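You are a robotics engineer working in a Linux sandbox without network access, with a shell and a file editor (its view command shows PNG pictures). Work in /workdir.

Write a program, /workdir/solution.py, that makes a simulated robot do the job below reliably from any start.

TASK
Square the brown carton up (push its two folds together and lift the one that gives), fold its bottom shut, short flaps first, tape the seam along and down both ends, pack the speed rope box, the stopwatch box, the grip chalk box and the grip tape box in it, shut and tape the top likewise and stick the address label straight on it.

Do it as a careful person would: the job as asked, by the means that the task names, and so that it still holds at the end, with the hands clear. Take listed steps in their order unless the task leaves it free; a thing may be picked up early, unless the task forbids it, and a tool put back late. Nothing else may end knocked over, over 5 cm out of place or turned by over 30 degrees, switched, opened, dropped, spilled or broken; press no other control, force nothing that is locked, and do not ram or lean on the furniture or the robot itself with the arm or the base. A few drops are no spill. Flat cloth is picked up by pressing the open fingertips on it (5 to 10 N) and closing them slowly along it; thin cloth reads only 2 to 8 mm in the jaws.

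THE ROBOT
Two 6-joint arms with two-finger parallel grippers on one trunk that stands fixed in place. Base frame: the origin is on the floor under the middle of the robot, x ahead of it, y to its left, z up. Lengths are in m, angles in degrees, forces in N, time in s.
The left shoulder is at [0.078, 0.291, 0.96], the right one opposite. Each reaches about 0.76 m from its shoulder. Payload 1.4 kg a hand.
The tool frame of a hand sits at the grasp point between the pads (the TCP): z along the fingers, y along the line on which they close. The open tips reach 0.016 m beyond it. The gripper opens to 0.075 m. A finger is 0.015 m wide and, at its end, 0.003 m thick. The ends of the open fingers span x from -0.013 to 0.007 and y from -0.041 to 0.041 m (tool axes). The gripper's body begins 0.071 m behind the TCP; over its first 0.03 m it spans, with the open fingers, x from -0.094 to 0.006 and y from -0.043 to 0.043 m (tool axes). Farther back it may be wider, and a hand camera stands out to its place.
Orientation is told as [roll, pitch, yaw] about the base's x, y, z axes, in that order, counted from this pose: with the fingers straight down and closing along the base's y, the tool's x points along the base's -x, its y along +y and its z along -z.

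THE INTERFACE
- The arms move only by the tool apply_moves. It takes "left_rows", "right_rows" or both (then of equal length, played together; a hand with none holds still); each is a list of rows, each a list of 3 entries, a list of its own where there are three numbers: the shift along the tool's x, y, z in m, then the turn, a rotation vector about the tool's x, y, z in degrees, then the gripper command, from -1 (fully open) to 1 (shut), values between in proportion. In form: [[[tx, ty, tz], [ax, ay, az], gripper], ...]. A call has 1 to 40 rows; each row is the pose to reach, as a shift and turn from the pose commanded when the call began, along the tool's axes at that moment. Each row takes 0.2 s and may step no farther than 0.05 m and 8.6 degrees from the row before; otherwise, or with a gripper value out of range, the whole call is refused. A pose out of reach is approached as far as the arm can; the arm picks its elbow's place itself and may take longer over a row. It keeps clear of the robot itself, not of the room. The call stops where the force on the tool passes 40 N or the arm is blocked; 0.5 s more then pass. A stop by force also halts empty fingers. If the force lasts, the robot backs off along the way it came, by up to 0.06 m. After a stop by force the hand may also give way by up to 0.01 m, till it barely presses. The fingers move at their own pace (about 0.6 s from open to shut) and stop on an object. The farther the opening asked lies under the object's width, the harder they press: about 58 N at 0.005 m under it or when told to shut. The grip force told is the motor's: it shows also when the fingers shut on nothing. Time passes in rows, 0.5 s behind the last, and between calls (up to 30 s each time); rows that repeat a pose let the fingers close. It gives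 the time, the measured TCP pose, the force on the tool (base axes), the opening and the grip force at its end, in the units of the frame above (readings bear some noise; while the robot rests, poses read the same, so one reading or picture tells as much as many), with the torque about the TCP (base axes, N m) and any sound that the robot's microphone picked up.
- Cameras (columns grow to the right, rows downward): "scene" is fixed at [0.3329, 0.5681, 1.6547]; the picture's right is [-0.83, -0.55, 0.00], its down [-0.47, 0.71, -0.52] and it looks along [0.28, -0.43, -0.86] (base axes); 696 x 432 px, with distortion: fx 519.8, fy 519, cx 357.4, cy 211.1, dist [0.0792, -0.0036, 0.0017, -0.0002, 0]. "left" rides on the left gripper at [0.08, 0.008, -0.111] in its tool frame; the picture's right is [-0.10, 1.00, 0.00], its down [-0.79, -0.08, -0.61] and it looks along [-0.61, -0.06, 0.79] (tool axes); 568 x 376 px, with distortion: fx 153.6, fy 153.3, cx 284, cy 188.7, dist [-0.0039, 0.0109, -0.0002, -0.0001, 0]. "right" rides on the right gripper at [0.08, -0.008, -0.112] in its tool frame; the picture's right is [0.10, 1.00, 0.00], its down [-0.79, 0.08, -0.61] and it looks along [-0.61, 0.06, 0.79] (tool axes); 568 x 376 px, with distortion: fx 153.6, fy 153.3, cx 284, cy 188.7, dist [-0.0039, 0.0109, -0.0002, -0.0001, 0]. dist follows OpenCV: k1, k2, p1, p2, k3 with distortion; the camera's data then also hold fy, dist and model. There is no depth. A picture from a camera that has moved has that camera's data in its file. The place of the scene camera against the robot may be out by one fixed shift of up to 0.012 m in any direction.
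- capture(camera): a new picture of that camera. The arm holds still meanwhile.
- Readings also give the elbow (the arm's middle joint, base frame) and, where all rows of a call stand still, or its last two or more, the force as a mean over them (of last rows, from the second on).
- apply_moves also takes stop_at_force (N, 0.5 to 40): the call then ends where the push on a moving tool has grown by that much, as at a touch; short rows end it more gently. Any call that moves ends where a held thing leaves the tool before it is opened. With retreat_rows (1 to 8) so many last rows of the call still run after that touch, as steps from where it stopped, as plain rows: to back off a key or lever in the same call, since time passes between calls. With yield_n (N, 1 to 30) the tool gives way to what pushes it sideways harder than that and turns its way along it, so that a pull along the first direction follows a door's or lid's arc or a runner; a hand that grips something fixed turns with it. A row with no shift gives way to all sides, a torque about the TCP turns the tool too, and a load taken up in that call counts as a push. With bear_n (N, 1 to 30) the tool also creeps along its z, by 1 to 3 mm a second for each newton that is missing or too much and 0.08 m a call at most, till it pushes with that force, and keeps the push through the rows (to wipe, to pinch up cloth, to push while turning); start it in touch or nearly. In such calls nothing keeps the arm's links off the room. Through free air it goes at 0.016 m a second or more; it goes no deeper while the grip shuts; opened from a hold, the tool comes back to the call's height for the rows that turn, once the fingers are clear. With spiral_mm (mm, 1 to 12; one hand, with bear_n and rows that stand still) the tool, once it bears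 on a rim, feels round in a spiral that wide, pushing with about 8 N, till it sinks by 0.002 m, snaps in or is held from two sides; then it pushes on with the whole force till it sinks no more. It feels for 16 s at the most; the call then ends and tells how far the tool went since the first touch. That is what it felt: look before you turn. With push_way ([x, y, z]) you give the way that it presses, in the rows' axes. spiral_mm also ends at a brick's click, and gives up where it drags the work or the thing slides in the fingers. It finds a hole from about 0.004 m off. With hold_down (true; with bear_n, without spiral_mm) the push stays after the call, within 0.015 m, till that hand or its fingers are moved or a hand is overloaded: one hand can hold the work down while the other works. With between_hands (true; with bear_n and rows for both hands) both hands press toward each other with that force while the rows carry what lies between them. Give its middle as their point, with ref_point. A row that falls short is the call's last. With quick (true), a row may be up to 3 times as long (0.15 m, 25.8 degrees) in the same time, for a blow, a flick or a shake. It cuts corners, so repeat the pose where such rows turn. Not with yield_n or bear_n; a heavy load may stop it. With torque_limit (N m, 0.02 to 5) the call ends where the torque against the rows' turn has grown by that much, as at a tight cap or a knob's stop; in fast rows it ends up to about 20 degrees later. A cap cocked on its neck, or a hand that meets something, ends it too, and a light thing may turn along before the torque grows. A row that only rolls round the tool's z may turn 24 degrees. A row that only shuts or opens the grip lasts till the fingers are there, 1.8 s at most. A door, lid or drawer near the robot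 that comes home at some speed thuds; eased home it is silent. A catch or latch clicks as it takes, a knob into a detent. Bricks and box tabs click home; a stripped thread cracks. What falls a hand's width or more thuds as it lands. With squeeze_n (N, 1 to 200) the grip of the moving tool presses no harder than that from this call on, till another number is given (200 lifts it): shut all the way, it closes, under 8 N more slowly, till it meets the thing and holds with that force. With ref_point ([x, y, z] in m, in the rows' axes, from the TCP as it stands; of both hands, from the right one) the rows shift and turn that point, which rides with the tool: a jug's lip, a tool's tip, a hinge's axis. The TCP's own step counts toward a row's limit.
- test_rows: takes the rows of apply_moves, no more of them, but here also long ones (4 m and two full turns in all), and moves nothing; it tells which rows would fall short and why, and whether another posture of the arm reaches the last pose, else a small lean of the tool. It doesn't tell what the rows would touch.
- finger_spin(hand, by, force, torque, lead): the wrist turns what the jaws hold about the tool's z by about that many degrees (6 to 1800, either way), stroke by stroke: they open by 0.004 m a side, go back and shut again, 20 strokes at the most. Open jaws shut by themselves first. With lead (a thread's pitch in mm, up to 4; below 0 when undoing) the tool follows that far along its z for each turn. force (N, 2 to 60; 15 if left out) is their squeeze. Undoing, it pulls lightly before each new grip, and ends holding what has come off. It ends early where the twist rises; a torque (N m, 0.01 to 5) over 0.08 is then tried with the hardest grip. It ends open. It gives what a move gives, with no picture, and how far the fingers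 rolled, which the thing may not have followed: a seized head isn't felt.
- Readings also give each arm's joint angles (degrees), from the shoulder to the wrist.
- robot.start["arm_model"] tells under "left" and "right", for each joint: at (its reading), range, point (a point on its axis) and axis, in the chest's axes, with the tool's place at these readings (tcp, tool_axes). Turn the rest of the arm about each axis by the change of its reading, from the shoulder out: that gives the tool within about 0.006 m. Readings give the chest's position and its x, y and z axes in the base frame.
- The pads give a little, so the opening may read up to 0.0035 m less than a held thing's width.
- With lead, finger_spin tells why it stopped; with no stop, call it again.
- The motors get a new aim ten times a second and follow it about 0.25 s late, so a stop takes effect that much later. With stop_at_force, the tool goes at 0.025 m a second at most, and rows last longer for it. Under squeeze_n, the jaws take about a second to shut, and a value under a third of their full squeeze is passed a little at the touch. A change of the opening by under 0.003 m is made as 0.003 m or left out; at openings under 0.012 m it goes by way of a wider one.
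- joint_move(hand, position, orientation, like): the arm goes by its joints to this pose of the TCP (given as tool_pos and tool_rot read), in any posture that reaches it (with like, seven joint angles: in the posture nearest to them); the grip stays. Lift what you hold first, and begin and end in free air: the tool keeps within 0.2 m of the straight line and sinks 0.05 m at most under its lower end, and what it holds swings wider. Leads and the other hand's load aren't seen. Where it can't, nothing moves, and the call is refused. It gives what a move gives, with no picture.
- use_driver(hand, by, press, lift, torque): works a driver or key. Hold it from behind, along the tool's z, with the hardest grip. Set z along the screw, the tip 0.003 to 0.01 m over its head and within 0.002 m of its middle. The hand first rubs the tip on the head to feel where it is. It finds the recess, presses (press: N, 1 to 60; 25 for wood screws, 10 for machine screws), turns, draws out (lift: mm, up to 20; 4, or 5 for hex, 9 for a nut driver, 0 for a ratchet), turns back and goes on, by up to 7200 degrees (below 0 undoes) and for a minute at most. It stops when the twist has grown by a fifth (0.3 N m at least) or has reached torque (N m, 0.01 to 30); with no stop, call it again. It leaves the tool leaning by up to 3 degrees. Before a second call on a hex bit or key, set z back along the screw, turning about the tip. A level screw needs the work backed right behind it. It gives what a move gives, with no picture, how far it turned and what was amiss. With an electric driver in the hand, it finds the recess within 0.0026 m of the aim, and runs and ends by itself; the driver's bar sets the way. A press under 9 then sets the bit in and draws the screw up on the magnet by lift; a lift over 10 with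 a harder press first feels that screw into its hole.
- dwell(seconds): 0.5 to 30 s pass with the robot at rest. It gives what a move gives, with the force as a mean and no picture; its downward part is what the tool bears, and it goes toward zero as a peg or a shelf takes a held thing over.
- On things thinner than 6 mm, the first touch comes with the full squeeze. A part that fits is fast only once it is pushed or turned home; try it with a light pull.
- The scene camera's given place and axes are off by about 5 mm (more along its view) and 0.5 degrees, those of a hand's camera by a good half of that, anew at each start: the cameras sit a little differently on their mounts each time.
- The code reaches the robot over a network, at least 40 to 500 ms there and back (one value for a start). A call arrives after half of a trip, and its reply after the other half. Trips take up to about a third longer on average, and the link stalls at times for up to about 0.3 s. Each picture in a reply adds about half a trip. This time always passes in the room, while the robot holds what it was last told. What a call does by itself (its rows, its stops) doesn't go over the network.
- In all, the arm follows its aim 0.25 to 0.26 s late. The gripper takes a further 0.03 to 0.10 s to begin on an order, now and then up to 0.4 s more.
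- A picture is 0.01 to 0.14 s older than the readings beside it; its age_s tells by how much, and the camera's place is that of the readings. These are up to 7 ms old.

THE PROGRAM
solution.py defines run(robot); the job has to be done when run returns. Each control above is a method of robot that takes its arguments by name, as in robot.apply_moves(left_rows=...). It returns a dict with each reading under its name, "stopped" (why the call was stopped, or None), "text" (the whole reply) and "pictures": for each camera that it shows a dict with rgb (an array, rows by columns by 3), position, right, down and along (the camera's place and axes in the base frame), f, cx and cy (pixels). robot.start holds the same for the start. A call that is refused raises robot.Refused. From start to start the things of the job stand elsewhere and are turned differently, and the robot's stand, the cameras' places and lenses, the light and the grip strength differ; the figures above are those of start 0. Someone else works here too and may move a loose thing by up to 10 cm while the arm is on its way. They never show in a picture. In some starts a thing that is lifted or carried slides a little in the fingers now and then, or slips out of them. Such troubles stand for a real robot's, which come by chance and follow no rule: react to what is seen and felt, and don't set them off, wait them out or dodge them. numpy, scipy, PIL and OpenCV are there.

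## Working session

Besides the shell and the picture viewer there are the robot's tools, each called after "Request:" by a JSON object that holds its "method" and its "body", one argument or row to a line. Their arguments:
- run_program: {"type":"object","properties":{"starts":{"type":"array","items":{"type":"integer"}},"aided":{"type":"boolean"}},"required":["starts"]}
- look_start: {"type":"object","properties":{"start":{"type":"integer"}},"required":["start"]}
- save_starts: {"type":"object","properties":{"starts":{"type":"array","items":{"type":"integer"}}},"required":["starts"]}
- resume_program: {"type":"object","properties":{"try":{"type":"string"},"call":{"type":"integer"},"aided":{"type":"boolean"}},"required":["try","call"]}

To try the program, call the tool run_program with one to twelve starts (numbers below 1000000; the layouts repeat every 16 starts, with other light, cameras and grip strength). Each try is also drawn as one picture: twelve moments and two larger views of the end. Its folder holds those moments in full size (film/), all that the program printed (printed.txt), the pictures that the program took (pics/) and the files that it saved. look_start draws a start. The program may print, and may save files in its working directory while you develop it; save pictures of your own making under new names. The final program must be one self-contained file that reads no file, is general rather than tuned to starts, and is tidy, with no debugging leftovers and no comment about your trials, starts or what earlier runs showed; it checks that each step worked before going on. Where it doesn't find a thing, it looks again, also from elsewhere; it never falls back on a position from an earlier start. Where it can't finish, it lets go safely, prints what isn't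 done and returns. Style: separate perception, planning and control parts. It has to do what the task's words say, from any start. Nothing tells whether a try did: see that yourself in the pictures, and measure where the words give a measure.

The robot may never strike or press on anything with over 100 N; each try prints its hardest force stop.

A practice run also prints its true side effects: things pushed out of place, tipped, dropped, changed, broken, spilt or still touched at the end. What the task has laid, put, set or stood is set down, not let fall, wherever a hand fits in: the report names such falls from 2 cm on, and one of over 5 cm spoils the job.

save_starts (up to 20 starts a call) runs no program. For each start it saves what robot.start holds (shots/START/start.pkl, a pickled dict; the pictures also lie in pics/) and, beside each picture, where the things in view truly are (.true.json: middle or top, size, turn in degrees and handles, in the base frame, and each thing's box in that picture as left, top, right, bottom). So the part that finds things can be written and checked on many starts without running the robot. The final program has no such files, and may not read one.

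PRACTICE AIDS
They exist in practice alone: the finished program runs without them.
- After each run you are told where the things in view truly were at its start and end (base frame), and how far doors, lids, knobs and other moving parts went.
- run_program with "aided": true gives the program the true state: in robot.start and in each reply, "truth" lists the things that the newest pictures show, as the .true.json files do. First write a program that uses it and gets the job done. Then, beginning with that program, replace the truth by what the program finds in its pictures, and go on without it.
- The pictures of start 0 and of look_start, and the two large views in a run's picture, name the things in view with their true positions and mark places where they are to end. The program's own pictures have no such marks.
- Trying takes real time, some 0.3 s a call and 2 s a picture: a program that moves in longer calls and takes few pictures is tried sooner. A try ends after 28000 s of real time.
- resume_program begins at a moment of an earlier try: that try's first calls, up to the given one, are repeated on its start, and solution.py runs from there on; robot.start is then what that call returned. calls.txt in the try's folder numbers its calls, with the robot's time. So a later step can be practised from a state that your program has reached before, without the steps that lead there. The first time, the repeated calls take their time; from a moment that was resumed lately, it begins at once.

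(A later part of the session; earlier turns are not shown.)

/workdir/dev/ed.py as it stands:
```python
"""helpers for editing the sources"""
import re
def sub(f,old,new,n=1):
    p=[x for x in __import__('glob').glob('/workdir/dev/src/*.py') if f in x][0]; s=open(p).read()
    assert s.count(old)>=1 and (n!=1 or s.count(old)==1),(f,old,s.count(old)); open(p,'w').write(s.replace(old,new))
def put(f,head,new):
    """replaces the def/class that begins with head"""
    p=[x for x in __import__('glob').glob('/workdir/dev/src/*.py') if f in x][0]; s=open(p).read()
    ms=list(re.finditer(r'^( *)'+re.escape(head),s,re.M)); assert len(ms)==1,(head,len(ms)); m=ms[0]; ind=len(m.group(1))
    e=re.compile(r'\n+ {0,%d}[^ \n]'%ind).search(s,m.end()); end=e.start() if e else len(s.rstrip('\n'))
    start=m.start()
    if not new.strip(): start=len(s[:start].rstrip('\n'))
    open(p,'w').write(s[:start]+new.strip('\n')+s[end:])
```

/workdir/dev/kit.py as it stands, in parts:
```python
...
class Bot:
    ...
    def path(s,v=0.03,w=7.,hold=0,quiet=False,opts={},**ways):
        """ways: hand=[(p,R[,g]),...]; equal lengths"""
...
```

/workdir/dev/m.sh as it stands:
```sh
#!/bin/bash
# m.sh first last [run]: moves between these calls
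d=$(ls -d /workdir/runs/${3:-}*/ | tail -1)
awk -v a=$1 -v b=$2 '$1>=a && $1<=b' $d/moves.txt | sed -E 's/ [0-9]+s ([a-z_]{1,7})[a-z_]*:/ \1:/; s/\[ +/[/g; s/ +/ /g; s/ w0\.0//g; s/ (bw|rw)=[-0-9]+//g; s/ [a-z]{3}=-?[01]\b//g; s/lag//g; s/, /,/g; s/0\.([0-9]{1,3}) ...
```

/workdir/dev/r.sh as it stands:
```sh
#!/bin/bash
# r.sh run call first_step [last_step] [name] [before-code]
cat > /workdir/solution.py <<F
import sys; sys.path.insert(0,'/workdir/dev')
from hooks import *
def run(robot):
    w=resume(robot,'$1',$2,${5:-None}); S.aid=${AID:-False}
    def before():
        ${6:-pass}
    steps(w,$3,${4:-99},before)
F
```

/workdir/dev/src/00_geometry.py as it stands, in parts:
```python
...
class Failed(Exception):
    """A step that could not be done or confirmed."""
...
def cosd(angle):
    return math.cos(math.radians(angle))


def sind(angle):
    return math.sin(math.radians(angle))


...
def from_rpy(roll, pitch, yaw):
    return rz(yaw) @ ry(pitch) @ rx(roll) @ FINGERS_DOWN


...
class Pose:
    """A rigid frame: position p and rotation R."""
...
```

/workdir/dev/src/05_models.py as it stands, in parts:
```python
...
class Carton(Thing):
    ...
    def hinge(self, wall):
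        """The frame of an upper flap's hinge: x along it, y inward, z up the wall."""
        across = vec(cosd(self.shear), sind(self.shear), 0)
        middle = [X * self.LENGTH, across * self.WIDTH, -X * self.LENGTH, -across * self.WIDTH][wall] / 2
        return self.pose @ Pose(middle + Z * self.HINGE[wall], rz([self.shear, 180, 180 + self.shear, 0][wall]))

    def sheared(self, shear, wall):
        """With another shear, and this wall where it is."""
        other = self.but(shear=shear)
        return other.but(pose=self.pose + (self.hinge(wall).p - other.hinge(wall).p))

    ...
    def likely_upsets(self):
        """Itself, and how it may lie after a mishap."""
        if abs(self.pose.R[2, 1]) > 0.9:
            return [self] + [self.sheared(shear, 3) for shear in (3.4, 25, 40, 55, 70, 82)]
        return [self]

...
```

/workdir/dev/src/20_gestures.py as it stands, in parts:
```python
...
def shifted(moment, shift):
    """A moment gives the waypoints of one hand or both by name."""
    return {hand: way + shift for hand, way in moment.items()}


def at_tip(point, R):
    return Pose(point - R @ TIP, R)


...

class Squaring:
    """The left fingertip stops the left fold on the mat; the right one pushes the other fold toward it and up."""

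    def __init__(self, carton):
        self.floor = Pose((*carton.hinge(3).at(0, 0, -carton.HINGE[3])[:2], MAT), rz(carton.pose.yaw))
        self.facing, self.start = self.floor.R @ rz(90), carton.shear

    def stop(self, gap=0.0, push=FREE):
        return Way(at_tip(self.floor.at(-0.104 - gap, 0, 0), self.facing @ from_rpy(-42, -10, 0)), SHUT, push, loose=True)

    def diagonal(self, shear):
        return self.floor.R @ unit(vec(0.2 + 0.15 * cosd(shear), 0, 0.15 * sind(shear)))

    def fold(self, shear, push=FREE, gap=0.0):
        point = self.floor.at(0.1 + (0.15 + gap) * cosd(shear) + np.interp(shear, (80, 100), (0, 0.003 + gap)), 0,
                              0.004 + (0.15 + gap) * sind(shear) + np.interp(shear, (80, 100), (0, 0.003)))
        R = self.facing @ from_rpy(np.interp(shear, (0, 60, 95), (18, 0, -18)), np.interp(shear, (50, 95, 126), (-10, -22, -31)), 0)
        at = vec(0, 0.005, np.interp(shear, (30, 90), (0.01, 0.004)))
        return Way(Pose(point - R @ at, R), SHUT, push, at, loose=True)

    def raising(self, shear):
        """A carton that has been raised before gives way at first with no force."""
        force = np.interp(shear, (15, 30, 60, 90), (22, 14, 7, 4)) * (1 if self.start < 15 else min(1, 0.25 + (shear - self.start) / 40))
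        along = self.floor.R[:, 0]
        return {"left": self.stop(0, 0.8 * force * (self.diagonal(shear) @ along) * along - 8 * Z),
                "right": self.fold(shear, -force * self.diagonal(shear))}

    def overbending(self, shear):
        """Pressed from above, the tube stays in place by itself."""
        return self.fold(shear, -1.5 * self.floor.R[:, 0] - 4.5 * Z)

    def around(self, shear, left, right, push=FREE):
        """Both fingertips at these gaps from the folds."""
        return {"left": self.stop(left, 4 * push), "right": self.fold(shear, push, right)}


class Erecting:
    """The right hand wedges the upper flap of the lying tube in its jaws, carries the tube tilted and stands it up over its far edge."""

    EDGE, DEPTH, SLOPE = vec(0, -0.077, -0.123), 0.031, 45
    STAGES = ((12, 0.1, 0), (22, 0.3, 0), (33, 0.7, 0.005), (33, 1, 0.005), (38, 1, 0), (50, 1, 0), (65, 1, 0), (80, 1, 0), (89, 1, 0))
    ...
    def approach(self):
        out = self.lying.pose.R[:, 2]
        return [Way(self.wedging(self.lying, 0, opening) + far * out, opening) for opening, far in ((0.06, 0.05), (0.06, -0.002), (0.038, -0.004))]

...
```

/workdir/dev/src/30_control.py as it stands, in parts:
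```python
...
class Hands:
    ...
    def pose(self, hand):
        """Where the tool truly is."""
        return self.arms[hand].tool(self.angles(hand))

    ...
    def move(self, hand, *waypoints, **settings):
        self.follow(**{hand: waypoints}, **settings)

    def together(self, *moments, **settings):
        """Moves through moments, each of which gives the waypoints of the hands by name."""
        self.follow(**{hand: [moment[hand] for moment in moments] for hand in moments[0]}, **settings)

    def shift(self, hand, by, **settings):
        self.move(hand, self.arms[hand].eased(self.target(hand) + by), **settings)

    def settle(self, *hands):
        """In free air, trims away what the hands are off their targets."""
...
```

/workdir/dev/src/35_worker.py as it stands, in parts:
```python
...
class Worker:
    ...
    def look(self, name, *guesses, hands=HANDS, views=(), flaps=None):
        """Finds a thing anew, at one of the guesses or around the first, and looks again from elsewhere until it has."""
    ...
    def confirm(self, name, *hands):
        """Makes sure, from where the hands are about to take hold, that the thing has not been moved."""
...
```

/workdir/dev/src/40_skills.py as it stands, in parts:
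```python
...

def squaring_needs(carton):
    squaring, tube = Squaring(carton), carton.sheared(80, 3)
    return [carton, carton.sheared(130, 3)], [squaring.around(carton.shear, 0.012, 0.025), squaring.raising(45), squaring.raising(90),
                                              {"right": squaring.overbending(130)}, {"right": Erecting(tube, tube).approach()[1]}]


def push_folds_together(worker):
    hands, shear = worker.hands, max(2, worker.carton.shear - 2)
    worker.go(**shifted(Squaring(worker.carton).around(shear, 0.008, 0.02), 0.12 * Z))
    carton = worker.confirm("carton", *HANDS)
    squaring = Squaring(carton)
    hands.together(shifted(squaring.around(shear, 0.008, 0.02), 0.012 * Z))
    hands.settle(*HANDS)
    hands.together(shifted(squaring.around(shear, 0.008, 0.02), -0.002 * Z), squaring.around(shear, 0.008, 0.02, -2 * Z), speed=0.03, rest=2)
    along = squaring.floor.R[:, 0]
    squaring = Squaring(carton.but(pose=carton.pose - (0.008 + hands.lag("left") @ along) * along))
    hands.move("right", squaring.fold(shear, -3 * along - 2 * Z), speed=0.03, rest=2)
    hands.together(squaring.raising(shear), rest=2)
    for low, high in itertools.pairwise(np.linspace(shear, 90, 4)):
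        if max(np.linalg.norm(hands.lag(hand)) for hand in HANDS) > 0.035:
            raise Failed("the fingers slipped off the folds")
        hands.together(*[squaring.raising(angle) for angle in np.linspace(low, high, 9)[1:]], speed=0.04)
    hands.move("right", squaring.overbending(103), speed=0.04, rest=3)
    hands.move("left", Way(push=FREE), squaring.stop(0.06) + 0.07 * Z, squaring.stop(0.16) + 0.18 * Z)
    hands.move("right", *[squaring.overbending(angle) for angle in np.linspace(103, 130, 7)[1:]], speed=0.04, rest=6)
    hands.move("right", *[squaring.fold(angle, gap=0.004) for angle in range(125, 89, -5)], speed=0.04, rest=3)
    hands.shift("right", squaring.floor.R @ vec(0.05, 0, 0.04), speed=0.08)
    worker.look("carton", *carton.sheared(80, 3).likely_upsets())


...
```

Request:
{"method": "resume_program", "body": {
  "try": "080_start3",
  "call": 36,
  "aided": true
}}

```text
start 3: the program crashed; ended at 361 s after 138 calls; force stops 0; side effects: none; picture: runs/086_start3/film.png
truly, at the start (base frame, m): brown carton middle [0.482, -0.024, 0.724], turned -102.0 degrees; speed rope box middle [0.516, 0.324, 0.738], turned 65.0 degrees; brown carton inside top [0.441, -0.016, 0.8], turned -102.0 degrees; stopwatch box middle [0.387, 0.178, 0.735], turned 100.0 degrees; grip chalk box middle [0.701, -0.032, 0.738], turned -16.0 degrees; grip tape box middle [0.638, 0.22, 0.737], turned 117.0 degrees; address label middle [0.746, -0.263, 0.795], turned -77.0 degrees; brown carton back bottom flap middle [0.367, -0.153, 0.733], turned to 0.0 degrees (shut 90.0, open 0.0); brown carton left bottom flap middle [0.406, 0.017, 0.73], turned to 0.0 degrees (shut 90.0, open 0.0); brown carton back wall middle [0.451, -0.171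, 0.733], turned to 178.0 degrees (shut 90.0, open 0.0); brown carton front bottom flap middle [0.397, -0.007, 0.724], turned to 0.0 degrees (shut 90.0, open 0.0); brown carton left wall middle [0.487, 0.0, 0.73], turned to 2.0 degrees (shut 90.0, open 0.0); brown carton back top flap middle [0.536, -0.189, 0.733], turned to 0.0 degrees (shut 90.0, open 0.0); brown carton left top flap middle [0.568, -0.016, 0.73], turned to 0.0 degrees (shut 90.0, open 0.0); brown carton front top flap middle [0.567, -0.042, 0.724], turned to 0.0 degrees (shut 90.0, open 0.0); red tape gun middle [0.51, -0.42, 0.749], turned 1.0 degrees
truly, at the end (base frame, m): brown carton middle [0.459, -0.351, 0.723], turned -70.0 degrees; speed rope box middle [0.516, 0.324, 0.738], turned 65.0 degrees; brown carton inside top [0.42, -0.367, 0.8], turned -70.0 degrees; stopwatch box middle [0.387, 0.178, 0.735], turned 100.0 degrees; grip chalk box middle [0.701, -0.032, 0.738], turned -16.0 degrees; grip tape box middle [0.638, 0.22, 0.737], turned 117.0 degrees; address label middle [0.746, -0.263, 0.795], turned -77.0 degrees; brown carton back wall middle [0.511, -0.492, 0.73], turned to 178.0 degrees (shut 90.0, open 0.0); brown carton back bottom flap middle [0.43, -0.522, 0.73], turned to 0.3 degrees (shut 90.0, open 0.0); brown carton back top flap middle [0.592, -0.463, 0.73], turned to 0.3 degrees (shut 90.0, open 0.0); red tape gun middle [0.584, -0.615, 0.749], turned -11.0 degrees; brown carton left wall middle [0.451, -0.328, 0.73], turned to 2.0 degrees (shut 90.0, open 0.0); brown carton left top flap middle [0.528, -0.3, 0.73], turned to -0.0 degrees (shut 90.0, open 0.0); brown carton left bottom flap middle [0.373, -0.356, 0.73], turned to 0.1 degrees (shut 90.0, open 0.0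); brown carton front bottom flap middle [0.378, -0.381, 0.723], turned to 0.2 degrees (shut 90.0, open 0.0); rod grip middle [0.495, -0.742, 0.73], turned -32.0 degrees
truly, parts that move: brown carton back bottom flap turns from 90 (shut) to 0 (open) degrees: 0 at the start, -0.2 to 0.3 on the way, 0.3 at the end; brown carton left bottom flap turns from 90 (shut) to 0 (open) degrees: 0 at the start, -0.2 to 0.1 on the way, 0.1 at the end; brown carton back wall turns from 90 (shut) to 0 (open) degrees: 178 at the start, 171 to 178 on the way, 178 at the end; brown carton front bottom flap turns from 90 (shut) to 0 (open) degrees: 0 at the start, 0 to 0.6 on the way, 0.2 at the end; brown carton left wall turns from 90 (shut) to 0 (open) degrees: 2 at the start, 2 to 9 on the way, 2 at the end; brown carton back top flap turns from 90 (shut) to 0 (open) degrees: 0 at the start, 0 to 0.3 on the way, 0.3 at the end; brown carton left top flap turns from 90 (shut) to 0 (open) degrees: 0 at the start, -0.3 to 0.2 on the way, -0 at the end; brown carton front top flap turns from 90 (shut) to 0 (open) degrees: 0 at the start, -0.1 to 0.7 on the way, 0.5 at the end
-35 0 35 F 12 lw3.1 t2 l[ 1 -8  0] F[ -2 -12  -8] r[  6 -13   1] F[2 8 2]
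-42 0 35 F 14 lw9.0 t0 l[ 8 -5  0] F[ -2 -13  -7] r[ 3 -9  1] F[ 2 10  2]
-28 0 35 F 20 lw2.0 t3 l[ 39  89 -13] F[0 2 1] r[ 14 -82 -38] F[ 0 -3  0]
-52 0 35 F 10 lw7.7 t0 l[ 2 -3  0] F[  0 -10  -9] r[ 4 -8  3] F[0 8 2]
-35 -10 35 F 20 lw2.0 t7 l[ 10  68 -37] F[0 2 1] r[  35 -104  -42] F[ 0 -4  0]
-42 -10 35 F 20 lw2.0 t1 l[-10  61 -52] F[-1  2  0] r[  15 -102   -8] F[ 2 -3  0]
-52 -10 35 F 20 lw2.0 t8 l[ -6  33 -32] F[0 0 1] r[  14 -100    1] F[ 2 -3 -1]
-35 5 35 F 20 lw2.0 t6 l[-17  42 -27] F[ 1 -2  2] r[ -9 -87   4] F[ 2  0 -3]
-22 0 35 F 20 lw2.0 t7 l[-24  62 -30] F[ 0 -3  1] r[  17 -107   -3] F[ 2  0 -4]
Traceback (most recent call last):
  File "solution.py", line 16, in run
    H.together(shifted(m(2,0,0.009), 0.012 * Z)); H.settle(*HANDS)
    ~~~~~~~~~~^^^^^^^^^^^^^^^^^^^^^^^^^^^^^^^^^^
  File "/workdir/dev/src/30_control.py", line 185, in together
    self.follow(**{hand: [moment[hand] for moment in moments] for hand in moments[0]}, **settings)
    ~~~~~~~~~~~^^^^^^^^^^^^^^^^^^^^^^^^^^^^^^^^^^^^^^^^^^^^^^^^^^^^^^^^^^^^^^^^^^^^^^^^^^^^^^^^^^^
  File "/workdir/dev/src/30_control.py", line 157, in follow
    angles = self.reach(hand, pose) if way.pose else angles_before
             ~~~~~~~~~~^^^^^^^^^^^^
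  File "/workdir/dev/src/30_control.py", line 177, in reach
    raise Failed(f"the {hand} hand cannot reach {np.round(pose.p, 3).tolist()}")
sol.Failed: the right hand cannot reach [0.559, -0.602, 0.747]
```

```bash
cd /workdir/dev; ./m.sh 72 125 086 | grep -v "^.* ? [lr] \[[^r]*|" | cut -c1-150; ./m.sh 80 100 085 | cut -c1-150
```

```text
72 132s ? l [-4 -6 1] F[-2 -9 -9] r [3 -13 -4] F[1 5 0] | [.484,.0,.724] y-102 t0 lw=2
73 135s ? l [-3 -8 1] F[-2 -7 -9] r [6 -20 -1] F[0 -1 4] | [.484,.0,.724] y-102 t0 lw=2
74 137s ? l [1 16 1] F[-1 -3 -4] r [7 -35 -10] F[0 -2 1] | [.48,-.024,.724] y-102 t0 lw=2
75 139s ? l [7 32 1] F[-1 -1 -2] r [8 -43 -15] F[0 -1 0] | [.476,-.042,.724] y-103 t0 lw=2
76 141s ? l [20 55 -1] F[0 2 1] r [9 -51 -19] F[0 -2 1] | [.471,-.068,.724] y-103 t0 lw=2
77 142s ? l [23 63 -3] F[0 2 1] r [10 -59 -23] F[0 -3 1] | [.468,-.076,.725] y-103 t1 lw=2
78 144s ? l [32 78 -7] F[0 3 2] r [12 -71 -30] F[0 -3 0] | [.462,-.092,.727] y-101 t2 lw=2
79 147s ? l [39 89 -13] F[0 2 1] r [14 -82 -38] F[0 -3 0] | [.457,-.104,.73] y-99 t3 lw=2
80 153s ? l [-1 0 2] F[0 0 0] r [4 -3 0] F[0 0 -1] | [.44,-.118,.724] y-91 t0 lw=2
83 158s ? l [1 -1 3] F[0 0 0] r [4 -1 2] F[0 0 1] | [.44,-.118,.724] y-91 t0 lw=2
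84 159s ? l [1 0 2] F[0 1 0] r [1 1 1] F[0 0 0] | [.44,-.118,.724] y-91 t0 lw=2
87 166s ? l [0 1 0] F[0 0 -8] r [-1 1 0] F[0 0 -3] | [.44,-.118,.724] y-91 t0 lw=2
88 168s ? l [3 -4 0] F[0 -10 -9] r [-1 -9 -3] F[0 7 -1] | [.442,-.107,.724] y-91 t0 lw=2
89 171s ? l [1 -5 1] F[0 -7 -9] r [5 -8 3] F[0 4 2] | [.44,-.107,.728] y-92 t2 lw=2
90 173s ? l [1 -3 -1] F[0 -9 -9] r [5 -7 3] F[0 6 1] | [.44,-.107,.727] y-92 t2 lw=3
91 175s ? l [2 -3 0] F[0 -10 -9] r [4 -8 3] F[0 8 2] | [.44,-.108,.724] y-92 t0 lw=8
92 181s ? l [1 -2 3] F[0 -1 0] r [2 -1 3] F[0 0 1] | [.419,-.125,.724] y-85 t0 lw=2
95 184s ? l [1 0 3] F[0 1 1] r [0 -1 4] F[0 0 1] | [.419,-.125,.724] y-85 t0 lw=2
96 186s ? l [2 -2 3] F[0 0 1] r [3 -1 4] F[0 -1 1] | [.419,-.125,.724] y-85 t0 lw=2
97 188s ? l [1 -1 3] F[0 0 0] r [4 -2 1] F[1 0 0] | [.419,-.125,.724] y-85 t0 lw=2
98 189s ? l [1 0 0] F[0 0 1] r [1 -1 -1] F[0 0 1] | [.419,-.125,.724] y-85 t0 lw=2
99 192s ? l [1 0 0] F[0 0 -7] r [-2 -1 -6] F[0 0 -2] | [.419,-.125,.724] y-85 t0 lw=2
100 195s ? l [2 -8 0] F[1 -11 -11] r [6 -12 -6] F[0 7 0] | [.418,-.11,.724] y-85 t0 lw=2
101 198s ? l [2 -9 0] F[1 -9 -11] r [22 -28 -3] F[3 -1 4] | [.417,-.111,.724] y-85 t0 lw=2
102 199s ? l [8 14 -1] F[0 0 0] r [18 -46 -13] F[1 -2 1] | [.414,-.133,.724] y-82 t0 lw=2
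103 201s ? l [12 20 -3] F[0 0 1] r [19 -56 -18] F[0 -2 0] | [.413,-.14,.725] y-81 t1 lw=2
104 203s ? l [12 31 -9] F[0 2 2] r [22 -66 -23] F[0 -2 0] | [.416,-.15,.729] y-80 t3 lw=2
105 205s ? l [8 41 -17] F[0 1 1] r [28 -77 -27] F[1 -3 0] | [.419,-.161,.734] y-79 t4 lw=2
106 207s ? l [9 56 -28] F[0 2 1] r [31 -90 -35] F[1 -3 0] | [.42,-.176,.742] y-77 t6 lw=2
107 209s ? l [10 68 -37] F[0 2 1] r [35 -104 -42] F[0 -4 0] | [.421,-.188,.749] y-76 t7 lw=2
108 216s ? l [6 0 2] F[1 0 -2] r [4 1 4] F[0 0 1] | [.418,-.189,.726] y-75 t1 lw=2
111 220s ? l [0 -1 2] F[0 0 0] r [3 -5 -8] F[1 -1 -1] | [.418,-.189,.726] y-75 t1 lw=2
115 228s ? l [1 -1 0] F[0 0 -8] r [2 -5 -19] F[1 0 -6] | [.418,-.189,.726] y-75 t1 lw=2
116 230s ? l [12 12 -1] F[1 1 0] r [5 -46 -8] F[1 -1 -1] | [.411,-.195,.726] y-71 t1 lw=2
117 233s ? l [9 10 0] F[1 1 -2] r [14 -29 3] F[-1 0 2] | [.411,-.196,.725] y-72 t1 lw=2
118 235s ? l [12 13 -1] F[1 1 -1] r [22 -46 -6] F[1 -1 1] | [.411,-.196,.725] y-72 t1 lw=2
119 237s ? l [9 15 -4] F[1 -1 -1] r [20 -55 -7] F[1 -1 0] | [.411,-.198,.725] y-72 t1 lw=2
120 239s ? l [6 22 -9] F[1 0 0] r [18 -64 -7] F[1 -2 0] | [.413,-.206,.729] y-71 t2 lw=2
121 241s ? l [-4 36 -25] F[-1 2 1] r [20 -75 -5] F[1 -2 1] | [.415,-.212,.725] y-71 t1 lw=2
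122 243s ? l [-8 50 -39] F[-1 2 0] r [17 -87 -8] F[2 -2 0] | [.415,-.212,.725] y-71 t1 lw=2
123 245s ? l [-10 61 -52] F[-1 2 0] r [15 -102 -8] F[2 -3 0] | [.415,-.212,.725] y-71 t1 lw=2
124 252s ? l [2 -3 5] F[1 -1 -1] r [1 0 3] F[0 0 0] | [.414,-.217,.725] y-71 t1 lw=2
80 152s ? l [-3 0 -1] F[-1 0 -8] r [5 -2 2] F[1 0 -2] | [.489,-.031,.724] y-103 t0 lw=2
81 155s ? l [-2 -5 -1] F[-2 -9 -10] r [2 -11 -2] F[1 6 0] | [.491,-.016,.724] y-103 t0 lw=2
82 157s ? l [-3 -6 -1] F[-2 -7 -10] r [5 -9 2] F[1 3 1] | [.49,-.016,.728] y-103 t3 lw=2
83 159s ? l [-3 -5 -1] F[-2 -9 -10] r [6 -11 2] F[2 6 1] | [.49,-.016,.728] y-104 t3 lw=2
84 161s ? l [-2 -4 -1] F[-3 -12 -9] r [7 -11 2] F[2 8 1] | [.49,-.017,.724] y-104 t0 lw=8
85 167s ? l [3 -1 5] F[0 0 0] r [1 -1 2] F[0 0 -1] | [.489,-.018,.724] y-104 t0 lw=2
88 171s ? l [2 -1 2] F[0 0 0] r [2 0 2] F[0 0 1] | [.489,-.018,.724] y-104 t0 lw=2
89 173s ? l [1 0 2] F[0 0 1] r [2 0 2] F[0 0 1] | [.489,-.018,.724] y-104 t0 lw=2
90 174s ? l [1 0 1] F[0 0 0] r [3 -1 1] F[0 0 1] | [.489,-.018,.724] y-104 t0 lw=2
91 176s ? r [2 -1 1] F[0 0 1] | [.489,-.018,.724] y-104 t0 lw=2
92 179s ? l [-1 0 0] F[0 0 -7] r [2 0 3] F[0 0 -1] | [.489,-.018,.724] y-104 t0 lw=2
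93 181s ? l [-2 -7 0] F[-2 -10 -10] r [0 -14 -1] F[1 5 2] | [.493,-.004,.724] y-104 t0 lw=2
94 184s ? l [-3 -8 0] F[-1 -7 -11] r [-2 -22 -2] F[0 0 6] | [.493,-.004,.724] y-104 t0 lw=2
95 186s ? l [8 19 0] F[-2 -3 -5] r [-8 -47 -12] F[-1 -2 1] | [.484,-.032,.724] y-103 t0 lw=2
96 188s ? l [25 43 0] F[-1 0 -2] r [-10 -63 -19] F[-1 -3 1] | [.474,-.059,.724] y-101 t0 lw=2
97 190s ? l [44 66 -2] F[0 3 2] r [-14 -77 -28] F[-1 -3 0] | [.462,-.084,.725] y-96 t1 lw=2
98 192s ? l [54 79 -7] F[1 3 1] r [-13 -93 -35] F[-1 -3 0] | [.457,-.096,.724] y-95 t0 lw=2
99 194s ? l [64 93 -14] F[1 4 1] r [-13 -107 -43] F[0 -4 0] | [.457,-.096,.724] y-95 t0 lw=2
100 201s ? l [2 1 2] F[0 0 -2] r [2 -3 1] F[0 0 -2] | [.442,-.112,.724] y-89 t0
```

```bash
cd /workdir/dev; export OMP_NUM_THREADS=1 OPENBLAS_NUM_THREADS=1; cat > /tmp/e.py <<'E'
import sys; sys.path.insert(0,'/workdir/dev')
from ed import *
put('20_','class Squaring:','''
class Squaring:
    """The left fingertip stops the left fold on the mat; the right one gets under the other fold and pushes it toward it and up."""

    def __init__(self, carton):
        self.floor = Pose((*carton.hinge(3).at(0, 0, -carton.HINGE[3])[:2], MAT), rz(carton.pose.yaw))
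        self.facing, self.along = self.floor.R @ rz(90), self.floor.R[:, 0]
        self.start = carton.shear if carton.shear > 10 else 0.0

    def stop(self, gap=0.0, push=FREE):
        return Way(at_tip(self.floor.at(-0.104 - gap, 0, 0), self.facing @ from_rpy(-48, 0, 0)), SHUT, push, loose=True)

    @staticmethod
    def span(shear):
        return math.hypot(0.2 + 0.15 * cosd(shear), 0.15 * sind(shear))

    def diagonal(self, shear):
        return self.floor.R @ vec(0.2 + 0.15 * cosd(shear), 0, 0.15 * sind(shear)) / self.span(shear)

    def fold(self, shear, push=FREE, gap=0.0):
        point = self.floor.at(0.1 + (0.15 + gap) * cosd(shear) + np.interp(shear, (80, 100), (0, 0.003 + gap)), 0,
                              0.005 + (0.15 + gap) * sind(shear))
        R = self.facing @ from_rpy(np.interp(shear, (10, 60, 95), (36, 0, -18)), np.interp(shear, (50, 95, 126), (-10, -22, -31)), 0)
        at = vec(0, 0.004, np.interp(shear, (10, 40), (0.012, 0.005)))
        return Way(Pose(point - R @ at, R), SHUT, push, at, loose=True)

    def raising(self, shear, effort=1.0):
        """A carton that has been raised before gives way at first with no force."""
        force = effort * np.interp(shear, (20, 35, 60, 90), (16, 13, 7, 4)) * (min(1, 0.25 + (shear - self.start) / 40) if self.start else 1)
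        return {"left": self.stop(0, 0.4 * force * self.along - (5 + 0.6 * force) * Z),
                "right": self.fold(shear, -force * self.diagonal(shear) - np.interp(shear, (0, 10), (3, 0)) * Z)}

    def overbending(self, shear):
        """Pressed from above, the tube stays in place by itself."""
        return self.fold(shear, -1.5 * self.along - 4.5 * Z)

    def around(self, pressed=False):
        """Both fingertips a little way off the folds."""
        return {"left": self.stop(0.007, -8 * Z * pressed), "right": self.fold(self.start, -3 * Z * (pressed and not self.start), 0.012)}
''')
put('40_','def squaring_needs(','''
def squaring_needs(carton):
    squaring, tube = Squaring(carton), carton.sheared(80, 3)
    return [carton, carton.sheared(130, 3)], [squaring.around(), squaring.raising(45), squaring.raising(90),
                                              {"right": squaring.overbending(130)}, {"right": Erecting(tube, tube).approach()[1]}]
''')
put('40_','def push_folds_together(','''
def raise_fold(hands, squaring):
    """Leads the fold along its arc. While the carton only tilts and does not open, the fingertips stay as far apart as they were."""
    def span():
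        return np.linalg.norm(hands.pose("left").at(TIP) - hands.pose("right").at(TIP))

    def sweep(low, high, effort=1.0):
        hands.together(*[squaring.raising(shear, effort) for shear in np.linspace(low, high, 2 + int(abs(high - low) / 4))[1:]], speed=0.04)
        if np.linalg.norm(hands.lag("right")) > 0.045:
            raise Failed("the fingers slipped off the folds")

    sweep(squaring.start, squaring.start)
    slack = span() - squaring.span(squaring.start)
    for low, high in itertools.pairwise([squaring.start] + [shear for shear in (12, 35, 60, 90) if shear > squaring.start + 10]):
        sweep(low, high)
        for effort in (1.3, 1.6, 0):
            if span() - slack < squaring.span(high) + 0.01:
                break
            if not effort:
                sweep(high, squaring.start, 0.6)
                raise Failed("the carton did not open")
            sweep(high, high, effort)


def push_folds_together(worker):
    hands = worker.hands
    worker.go(**shifted(Squaring(worker.carton).around(), 0.12 * Z))
    carton = worker.confirm("carton", *HANDS)
    squaring = Squaring(carton)
    hands.together(shifted(squaring.around(), 0.012 * Z))
    hands.settle(*HANDS)
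    hands.together(shifted(squaring.around(), -0.002 * Z), squaring.around(pressed=True), speed=0.03, rest=2)
    squaring = Squaring(carton.but(pose=carton.pose - (0.007 + hands.lag("left") @ squaring.along) * squaring.along))
    hands.together(squaring.raising(squaring.start, 0.5), speed=0.03, rest=2)
    raise_fold(hands, squaring)
    hands.move("right", squaring.overbending(103), speed=0.04, rest=3)
    hands.move("left", Way(push=FREE), squaring.stop(0.06) + 0.07 * Z, squaring.stop(0.16) + 0.18 * Z)
    hands.move("right", *[squaring.overbending(angle) for angle in np.linspace(103, 130, 7)[1:]], speed=0.04, rest=6)
    hands.move("right", *[squaring.fold(angle, gap=0.004) for angle in range(125, 89, -5)], speed=0.04, rest=3)
    hands.shift("right", 0.05 * squaring.along + 0.04 * Z, speed=0.08)
    worker.look("carton", *carton.sheared(80, 3).likely_upsets())
''')
E
python /tmp/e.py; AID=True ./r.sh 080 36 1 2
```

```text
(no output)
```

Request:
{"method": "resume_program", "body": {
  "try": "080_start3",
  "call": 36,
  "aided": true
}}

```text
start 3: the program ran to its end; ended at 342 s after 129 calls; force stops 1, the hardest at 40 N; side effects: none; picture: runs/087_start3/film.png
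truly, at the start (base frame, m): brown carton middle [0.482, -0.024, 0.724], turned -102.0 degrees; speed rope box middle [0.516, 0.324, 0.738], turned 65.0 degrees; brown carton inside top [0.441, -0.016, 0.8], turned -102.0 degrees; stopwatch box middle [0.387, 0.178, 0.735], turned 100.0 degrees; grip chalk box middle [0.701, -0.032, 0.738], turned -16.0 degrees; grip tape box middle [0.638, 0.22, 0.737], turned 117.0 degrees; address label middle [0.746, -0.263, 0.795], turned -77.0 degrees; brown carton back bottom flap middle [0.367, -0.153, 0.733], turned to 0.0 degrees (shut 90.0, open 0.0); brown carton left bottom flap middle [0.406, 0.017, 0.73], turned to 0.0 degrees (shut 90.0, open 0.0); brown carton back wall middle [0.451, -0.171, 0.733], turned to 178.0 degrees (shut 90.0, open 0.0); brown carton front bottom flap middle [0.397, -0.007, 0.724], turned to 0.0 degrees (shut 90.0, open 0.0); brown carton left wall middle [0.487, 0.0, 0.73], turned to 2.0 degrees (shut 90.0, open 0.0); brown carton back top flap middle [0.536, -0.189, 0.733], turned to 0.0 degrees (shut 90.0, open 0.0); brown carton left top flap middle [0.568, -0.016, 0.73], turned to 0.0 degrees (shut 90.0, open 0.0); brown carton front top flap middle [0.567, -0.042, 0.724], turned to 0.0 degrees (shut 90.0, open 0.0); red tape gun middle [0.51, -0.42, 0.749], turned 1.0 degrees
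truly, at the end (base frame, m): brown carton middle [0.48, 0.137, 0.724], turned -98.0 degrees; speed rope box middle [0.498, 0.338, 0.738], turned 54.0 degrees; brown carton inside top [0.438, 0.143, 0.8], turned -98.0 degrees; stopwatch box middle [0.401, 0.296, 0.734], turned 79.0 degrees; grip chalk box middle [0.701, -0.032, 0.738], turned -16.0 degrees; grip tape box middle [0.643, 0.227, 0.737], turned 115.0 degrees; address label middle [0.746, -0.263, 0.795], turned -77.0 degrees; brown carton left wall middle [0.483, 0.162, 0.73], turned to 2.0 degrees (shut 90.0, open 0.0); brown carton left top flap middle [0.565, 0.151, 0.73], turned to 0.2 degrees (shut 90.0, open 0.0); brown carton left bottom flap middle [0.402, 0.174, 0.73], turned to 0.2 degrees (shut 90.0, open 0.0); brown carton right wall middle [0.455, -0.036, 0.726], turned to 2.0 degrees (shut 90.0, open 0.0); brown carton front top flap middle [0.565, 0.125, 0.724], turned to 0.2 degrees (shut 90.0, open 0.0); brown carton right bottom flap middle [0.374, -0.024, 0.727], turned to 0.2 degrees (shut 90.0, open 0.0); brown carton front bottom flap middle [0.394, 0.15, 0.724], turned to 0.2 degrees (shut 90.0, open 0.0); brown carton back wall middle [0.459, -0.011, 0.733], turned to 178.0 degrees (shut 90.0, open 0.0); brown carton right top flap middle [0.537, -0.048, 0.726], turned to 0.1 degrees (shut 90.0, open 0.0)
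truly, parts that move: brown carton back bottom flap turns from 90 (shut) to 0 (open) degrees: 0 at the start, 0 to 0.2 on the way, 0.2 at the end; brown carton left bottom flap turns from 90 (shut) to 0 (open) degrees: 0 at the start, -0.1 to 0.2 on the way, 0.2 at the end; brown carton back wall turns from 90 (shut) to 0 (open) degrees: 178 at the start, 177.9 to 178 on the way, 178 at the end; brown carton front bottom flap turns from 90 (shut) to 0 (open) degrees: 0 at the start, 0 to 0.4 on the way, 0.2 at the end; brown carton left wall turns from 90 (shut) to 0 (open) degrees: 2 at the start, 2 to 2.1 on the way, 2 at the end; brown carton back top flap turns from 90 (shut) to 0 (open) degrees: 0 at the start, 0 to 0.3 on the way, 0.3 at the end; brown carton left top flap turns from 90 (shut) to 0 (open) degrees: 0 at the start, 0 to 0.2 on the way, 0.2 at the end; brown carton front top flap turns from 90 (shut) to 0 (open) degrees: 0 at the start, 0 to 0.4 on the way, 0.2 at the end
While trying to square the carton up: the carton did not open
While trying to square the carton up: the carton did not open
While trying to square the carton up: the carton did not open
While trying to square the carton up: the carton did not open
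While trying to square the carton up: stopped in row 4 (right hand): the force on the tool passed its limit at 40 N (the readings are from after the stop); the commanded pose is now the measured one
While trying to square the carton up: the carton did not open
STOPPED could not square the carton up
```

```bash
cd /workdir/dev; ./m.sh 41 75 087 | cut -c1-150
```

```text
41 push_fo:149 l [3 4 1] F[0 2 2] r [1 -1 1] F[0 0 1] | [.482,-.024,.724] y-102 t0 lw=2
42 push_fo:150 l [-2 -1 2] F[-1 0 0] r [1 1 1] F[0 0 0] | [.482,-.024,.724] y-102 t0 lw=2
43 push_fo:150 l [1 1 2] F[0 0 -1] r [1 -1 1] F[0 -1 1] | [.482,-.024,.724] y-102 t0 lw=2
44 push_fo:150 l [3 -2 5] F[0 0 1] r [1 1 1] F[0 0 0] | [.482,-.024,.724] y-102 t0 lw=2
45 push_fo:151 l [3 -2 1] F[0 -1 -9] r [3 1 -1] F[1 1 -5] | [.482,-.024,.724] y-102 t0 lw=2
46 push_fo:153 l [5 2 0] F[0 -2 -10] r [6 -5 -1] F[2 7 -3] | [.483,-.013,.724] y-102 t0 lw=2
47 sweep:127 l [0 -6 0] F[-2 -8 -16] r [5 -14 0] F[2 10 2] | [.483,-.003,.724] y-102 t0 lw=2
48 sweep:127 l [-1 -8 0] F[-2 -8 -16] r [6 -16 -1] F[2 11 2] | [.483,.001,.734] y-102 t6 lw=2
49 sweep:127 l [-6 -19 -2] F[-2 -10 -15] r [9 -10 5] F[2 9 1] | [.486,.014,.746] y-102 t13 lw=2
50 sweep:127 l [-10 -20 1] F[-2 -12 -18] r [7 -12 4] F[3 12 -1] | [.487,.016,.747] y-102 t13 lw=2
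51 sweep:127 l [-9 -19 0] F[-2 -13 -20] r [7 -12 4] F[3 16 -2] | [.487,.016,.747] y-102 t13 lw=2
52 sweep:127 l [-10 -19 -1] F[-2 -8 -13] r [8 -26 -4] F[1 2 -1] | [.485,.013,.724] y-103 t0 lw=2
53 square_:197 l [-9 -15 -3] F[0 -5 -3] | [.483,.008,.724] y-103 t0 lw=2
54 square_:197 l [5 -3 13] F[0 1 2] | [.478,.009,.724] y-101 t0 lw=2
55 square_:197 r [4 -3 -1] F[0 0 -1] | [.478,.009,.724] y-101 t0 lw=2
56 square_:197 r [3 0 2] F[0 0 0] | [.478,.009,.724] y-101 t0 lw=2
59 push_fo:146 l [1 -3 0] F[1 -1 0] | [.478,.009,.724] y-101 t0 lw=2
60 push_fo:146 r [0 -1 -2] F[0 0 0] | [.478,.009,.724] y-101 t0 lw=2
63 push_fo:149 l [2 -3 4] F[0 -1 0] r [2 -1 1] F[0 0 1] | [.478,.009,.724] y-101 t0 lw=2
64 push_fo:150 l [-2 0 3] F[0 0 1] r [2 1 3] F[0 0 0] | [.478,.009,.724] y-101 t0 lw=2
65 push_fo:150 l [-1 1 1] F[0 1 0] r [2 -1 2] F[0 -1 1] | [.478,.009,.724] y-101 t0 lw=2
66 push_fo:150 r [0 1 2] F[0 0 0] | [.478,.009,.724] y-101 t0 lw=2
67 push_fo:151 l [1 2 0] F[0 1 -8] r [2 1 0] F[0 1 -4] | [.478,.009,.724] y-101 t0 lw=2
68 push_fo:153 l [1 1 0] F[-1 -3 -10] r [5 -7 0] F[1 6 -1] | [.479,.02,.724] y-101 t0 lw=2
69 sweep:127 l [-1 -4 0] F[-2 -8 -16] r [4 -12 -1] F[2 11 2] | [.478,.026,.725] y-101 t0 lw=2
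70 sweep:127 l [-2 -8 0] F[-2 -9 -16] r [5 -14 -1] F[2 11 2] | [.478,.03,.733] y-101 t5 lw=2
71 sweep:127 l [-12 -21 0] F[-2 -11 -16] r [9 -13 6] F[2 8 2] | [.481,.048,.745] y-102 t13 lw=2
72 sweep:127 l [-11 -21 2] F[-2 -12 -18] r [9 -14 5] F[2 12 1] | [.482,.048,.745] y-102 t13 lw=2
73 sweep:127 l [-11 -21 2] F[-2 -13 -20] r [9 -14 5] F[3 15 0] | [.482,.048,.746] y-101 t13 lw=2
74 sweep:127 l [-12 -21 2] F[-2 -9 -13] r [5 -25 -6] F[0 2 -1] | [.48,.044,.724] y-102 t0 lw=2
75 square_:197 l [-12 -21 0] F[-1 -6 -2] | [.48,.044,.724] y-102 t0 lw=2
```

```bash
cd /workdir/dev; export OMP_NUM_THREADS=1 OPENBLAS_NUM_THREADS=1; cat > /tmp/e.py <<'E'
import sys; sys.path.insert(0,'/workdir/dev')
from ed import *
put('20_','def raising(','''
    def raising(self, shear, force=20.0):
        """This force breaks the flat carton open. One that has been raised before gives way at first with none."""
        force = np.interp(shear, (12, 35, 60, 90), (force, 13, 7, 4)) * (min(1, 0.25 + (shear - self.start) / 40) if self.start else 1)
        return {"left": self.stop(0, 0.85 * force * (self.diagonal(shear) @ self.along) * self.along - 8 * Z),
                "right": self.fold(shear, -force * self.diagonal(shear) - np.interp(shear, (0, 8), (4, 0)) * Z)}
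''')
put('40_','def raise_fold(','''
def raise_fold(hands, squaring):
    """Leads the fold along its arc. While the carton only tilts and does not open, the fingertips stay as far apart as they were."""
    def span():
        return np.linalg.norm(hands.pose("left").at(TIP) - hands.pose("right").at(TIP))

    def sweep(low, high, force=20.0, rest=1):
        shears = np.linspace(low, high, 2 + int(abs(high - low) / 4))[1:]
        hands.together(*[squaring.raising(shear, force) for shear in shears], speed=0.04, rest=rest)
        if np.linalg.norm(hands.lag("right")) > 0.045:
            raise Failed("the fingers slipped off the folds")

    def break_open(force):
        sweep(0, 0, 14)
        flat = span()
        sweep(0, 6, force, 3)
        sweep(6, 11, force, 3)
        sweep(11, 35, force)
        if span() < flat - 0.008:
            return True
        sweep(35, 0, 12)

    if not squaring.start and not any(break_open(force) for force in (20, 24, 28)):
        sweep(0, 0, 4)
        raise Failed("the carton did not open")
    for low, high in itertools.pairwise(np.linspace(squaring.start or 35, 90, 3)):
        sweep(low, high)
''')
sub('40_','squaring.raising(squaring.start, 0.5)','squaring.raising(squaring.start, 8)')
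E
python /tmp/e.py
```

```text
(no output)
```

Request:
{"method": "resume_program", "body": {
  "try": "080_start3",
  "call": 36,
  "aided": true
}}

```text
start 3: the program ran to its end; ended at 178 s after 41 calls; force stops 0; side effects: pp carton back bottom is still touched; picture: runs/088_start3/film.png
truly, at the start (base frame, m): brown carton middle [0.482, -0.024, 0.724], turned -102.0 degrees; speed rope box middle [0.516, 0.324, 0.738], turned 65.0 degrees; brown carton inside top [0.441, -0.016, 0.8], turned -102.0 degrees; stopwatch box middle [0.387, 0.178, 0.735], turned 100.0 degrees; grip chalk box middle [0.701, -0.032, 0.738], turned -16.0 degrees; grip tape box middle [0.638, 0.22, 0.737], turned 117.0 degrees; address label middle [0.746, -0.263, 0.795], turned -77.0 degrees; brown carton back bottom flap middle [0.367, -0.153, 0.733], turned to 0.0 degrees (shut 90.0, open 0.0); brown carton left bottom flap middle [0.406, 0.017, 0.73], turned to 0.0 degrees (shut 90.0, open 0.0); brown carton back wall middle [0.451, -0.171, 0.733], turned to 178.0 degrees (shut 90.0, open 0.0); brown carton front bottom flap middle [0.397, -0.007, 0.724], turned to 0.0 degrees (shut 90.0, open 0.0); brown carton left wall middle [0.487, 0.0, 0.73], turned to 2.0 degrees (shut 90.0, open 0.0); brown carton back top flap middle [0.536, -0.189, 0.733], turned to 0.0 degrees (shut 90.0, open 0.0); brown carton left top flap middle [0.568, -0.016, 0.73], turned to 0.0 degrees (shut 90.0, open 0.0); brown carton front top flap middle [0.567, -0.042, 0.724], turned to 0.0 degrees (shut 90.0, open 0.0); red tape gun middle [0.51, -0.42, 0.749], turned 1.0 degrees
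truly, at the end (base frame, m): brown carton middle [0.372, -0.023, 0.849], turned -90.0 degrees; speed rope box middle [0.516, 0.324, 0.738], turned 65.0 degrees; stopwatch box middle [0.386, 0.191, 0.734], turned 98.0 degrees; grip chalk box middle [0.701, -0.032, 0.738], turned -16.0 degrees; grip tape box middle [0.638, 0.22, 0.737], turned 117.0 degrees; address label middle [0.746, -0.263, 0.795], turned -77.0 degrees; brown carton back bottom flap middle [0.514, -0.083, 0.932], turned to 1.2 degrees (shut 90.0, open 0.0); brown carton right bottom flap middle [0.443, -0.154, 0.93], turned to 0.0 degrees (shut 90.0, open 0.0); brown carton front bottom flap middle [0.374, -0.023, 0.935], turned to 0.4 degrees (shut 90.0, open 0.0); brown carton back wall middle [0.513, -0.083, 0.846], turned to 113.6 degrees (shut 90.0, open 0.0); brown carton right wall middle [0.442, -0.155, 0.847], turned to 66.4 degrees (shut 90.0, open 0.0); brown carton left bottom flap middle [0.444, 0.048, 0.93], turned to 1.5 degrees (shut 90.0, open 0.0); brown carton back top flap middle [0.511, -0.083, 0.76], turned to 0.8 degrees (shut 90.0, open 0.0); brown carton left wall middle [0.443, 0.049, 0.847], turned to 66.4 degrees (shut 90.0, open 0.0); brown carton right top flap middle [0.44, -0.154, 0.765], turned to 0.7 degrees (shut 90.0, open 0.0); brown carton front top flap middle [0.371, -0.023, 0.762], turned to 0.9 degrees (shut 90.0, open 0.0)
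truly, parts that move: brown carton back bottom flap turns from 90 (shut) to 0 (open) degrees: 0 at the start, -8.7 to 1.4 on the way, 1.2 at the end; brown carton left bottom flap turns from 90 (shut) to 0 (open) degrees: 0 at the start, 0 to 1.5 on the way, 1.5 at the end; brown carton back wall turns from 90 (shut) to 0 (open) degrees: 178 at the start, 53.6 to 178 on the way, 113.6 at the end; brown carton front bottom flap turns from 90 (shut) to 0 (open) degrees: 0 at the start, 0 to 0.4 on the way, 0.4 at the end; brown carton left wall turns from 90 (shut) to 0 (open) degrees: 2 at the start, 2 to 126.4 on the way, 66.4 at the end; brown carton back top flap turns from 90 (shut) to 0 (open) degrees: 0 at the start, 0 to 0.8 on the way, 0.8 at the end; brown carton left top flap turns from 90 (shut) to 0 (open) degrees: 0 at the start, 0 to 0 on the way, 0 at the end; brown carton front top flap turns from 90 (shut) to 0 (open) degrees: 0 at the start, 0 to 0.9 on the way, 0.9 at the end
DONE
```

```bash
cd /workdir/dev; ./m.sh 45 80 088 | cut -c1-150; cat ../runs/088*/trace.txt
```

```text
45 push_fo:156 l [2 -1 0] F[0 -1 -9] r [3 1 -1] F[1 1 -5] | [.482,-.024,.724] y-102 t0 lw=2
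46 push_fo:158 l [5 3 0] F[-1 -6 -8] r [6 16 0] F[5 15 -13] | [.482,-.024,.724] y-102 t0 lw=2
47 sweep:128 l [15 21 0] F[-1 -6 -6] r [7 17 1] F[6 21 -13] | [.479,-.036,.724] y-101 t0 lw=2
48 sweep:128 l [14 6 0] F[-2 -16 -9] r [1 2 6] F[3 18 1] | [.478,-.017,.727] y-100 t2 lw=2
49 sweep:128 l [15 5 0] F[-2 -17 -10] r [-2 4 4] F[4 19 0] | [.479,-.017,.731] y-99 t4 lw=2
50 sweep:128 l [10 -7 0] F[-2 -14 -13] r [3 9 5] F[3 13 -2] | [.48,-.003,.745] y-99 t13 lw=2
51 sweep:128 l [8 -5 0] F[-2 -13 -12] r [4 -9 0] F[2 9 -3] | [.477,-.007,.724] y-100 t0 lw=2
52 sweep:128 l [9 -2 0] F[-2 -14 -11] r [4 -10 1] F[2 11 -3] | [.477,-.007,.724] y-100 t0 lw=2
53 sweep:128 l [9 -2 1] F[-4 -22 -11] r [2 -10 -2] F[4 21 -1] | [.478,-.007,.724] y-100 t0 lw=9
54 sweep:128 l [8 -2 1] F[-3 -22 -11] r [2 -11 -9] F[5 21 -3] | [.478,-.007,.724] y-100 t0 lw=18
55 sweep:128 l [4 -5 1] F[-2 -13 -12] r [1 -12 -7] F[3 10 -4] | [.479,-.006,.724] y-100 t0 lw=39
56 sweep:128 l [3 -5 1] F[-2 -8 -12] r [5 -9 -1] F[2 4 -4] | [.479,-.006,.724] y-100 t0 lw=63
57 sweep:128 l [3 -6 0] F[-1 -5 -11] r [2 -12 5] F[1 1 -1] | [.48,-.007,.725] y-100 t1 lw=93
58 push_fo:160 r [5 -6 10] F[1 0 -4] | [.48,-.007,.725] y-100 t1 lw=104
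59 push_fo:161 l [-1 0 -4] F[0 0 0] | [.48,-.005,.724] y-99 t0 lw=103
60 push_fo:162 r [8 -2 16] F[0 1 0] | [.483,.01,.724] y-98 t0 lw=126
61 push_fo:163 r [1 0 3] F[0 0 0] | [.487,.026,.724] y-97 t0 lw=74
62 push_fo:164 r [1 0 3] F[0 0 1] | [.487,.026,.724] y-97 t0 lw=74
63 push_fo:165 l [3 6 -2] F[0 2 3] | [.487,.026,.724] y-97 t0 lw=74
65 push_fo:165 r [0 4 2] F[0 1 -1] | [.487,.026,.724] y-97 t0 lw=74
67 stand_o:182 l [3 1 -1] F[0 0 0] | [.487,.026,.724] y-97 t0
68 stand_o:183 r [3 -2 1] F[2 1 -1] w6.3 | [.494,.025,.724] y-95 t0 lw=74
69 stand_o:184 r [-1 0 -1] F[1 1 -1] w38.4 | [.494,.025,.724] y-95 t0 lw=74
70 stand_o:185 r [-4 -2 -7] F[1 1 -2] w22.2 | [.503,.034,.725] y-98 t1 bbf=-9 lbf=2 lw=68
71 stand_o:187 r [-5 2 -5] F[-2 0 0] w7.5 | [.429,.028,.774] y-98 t27 bbf=-7 lbf=2 lw=62
72 stand_o:188 r [-7 1 -12] F[1 1 -2] w3.0 | [.42,.044,.784] y-99 t32 bbf=-9 lbf=2 lw=56
73 stand_o:189 r [2 -1 -4] F[0 0 -4] w3.0 | [.372,-.023,.849] y-90 t91 lbf=2 lw=66
74 stand_o:191 r [2 0 -3] F[0 1 -4] w3.0 | [.372,-.023,.849] y-90 t91 lbf=2 lw=66
75 stand_o:192 l [5 0 9] F[0 2 3] | [.372,-.023,.849] y-90 t91 lbf=2 lw=66
36 52s square_up
 36 52s push_folds_together
    ~40 carton 2v (0.471,-0.095,0.728) y-101 zz0.0 sh3 up[0 0 0 0] sup0.48 ERR -1,1,-0 y0.2 t1 sh-0 up[0 0 0 0] 0.5s 
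    ~66 carton 2v (0.489,0.005,0.798) y-97 zz0.0 sh77 up[-0 0 0 0] sup0.42 ERR 0,2,0 y0.4 t2 sh3 up[-0 0 -1 -0] 0.8s 
 66 139s stand_on_its_head
    ~77 carton 2v NOT FOUND 0.9s true (0.448,-0.052,0.848) y-90 zz1.0 sh66 up[0 1 2 0]
77 end
```

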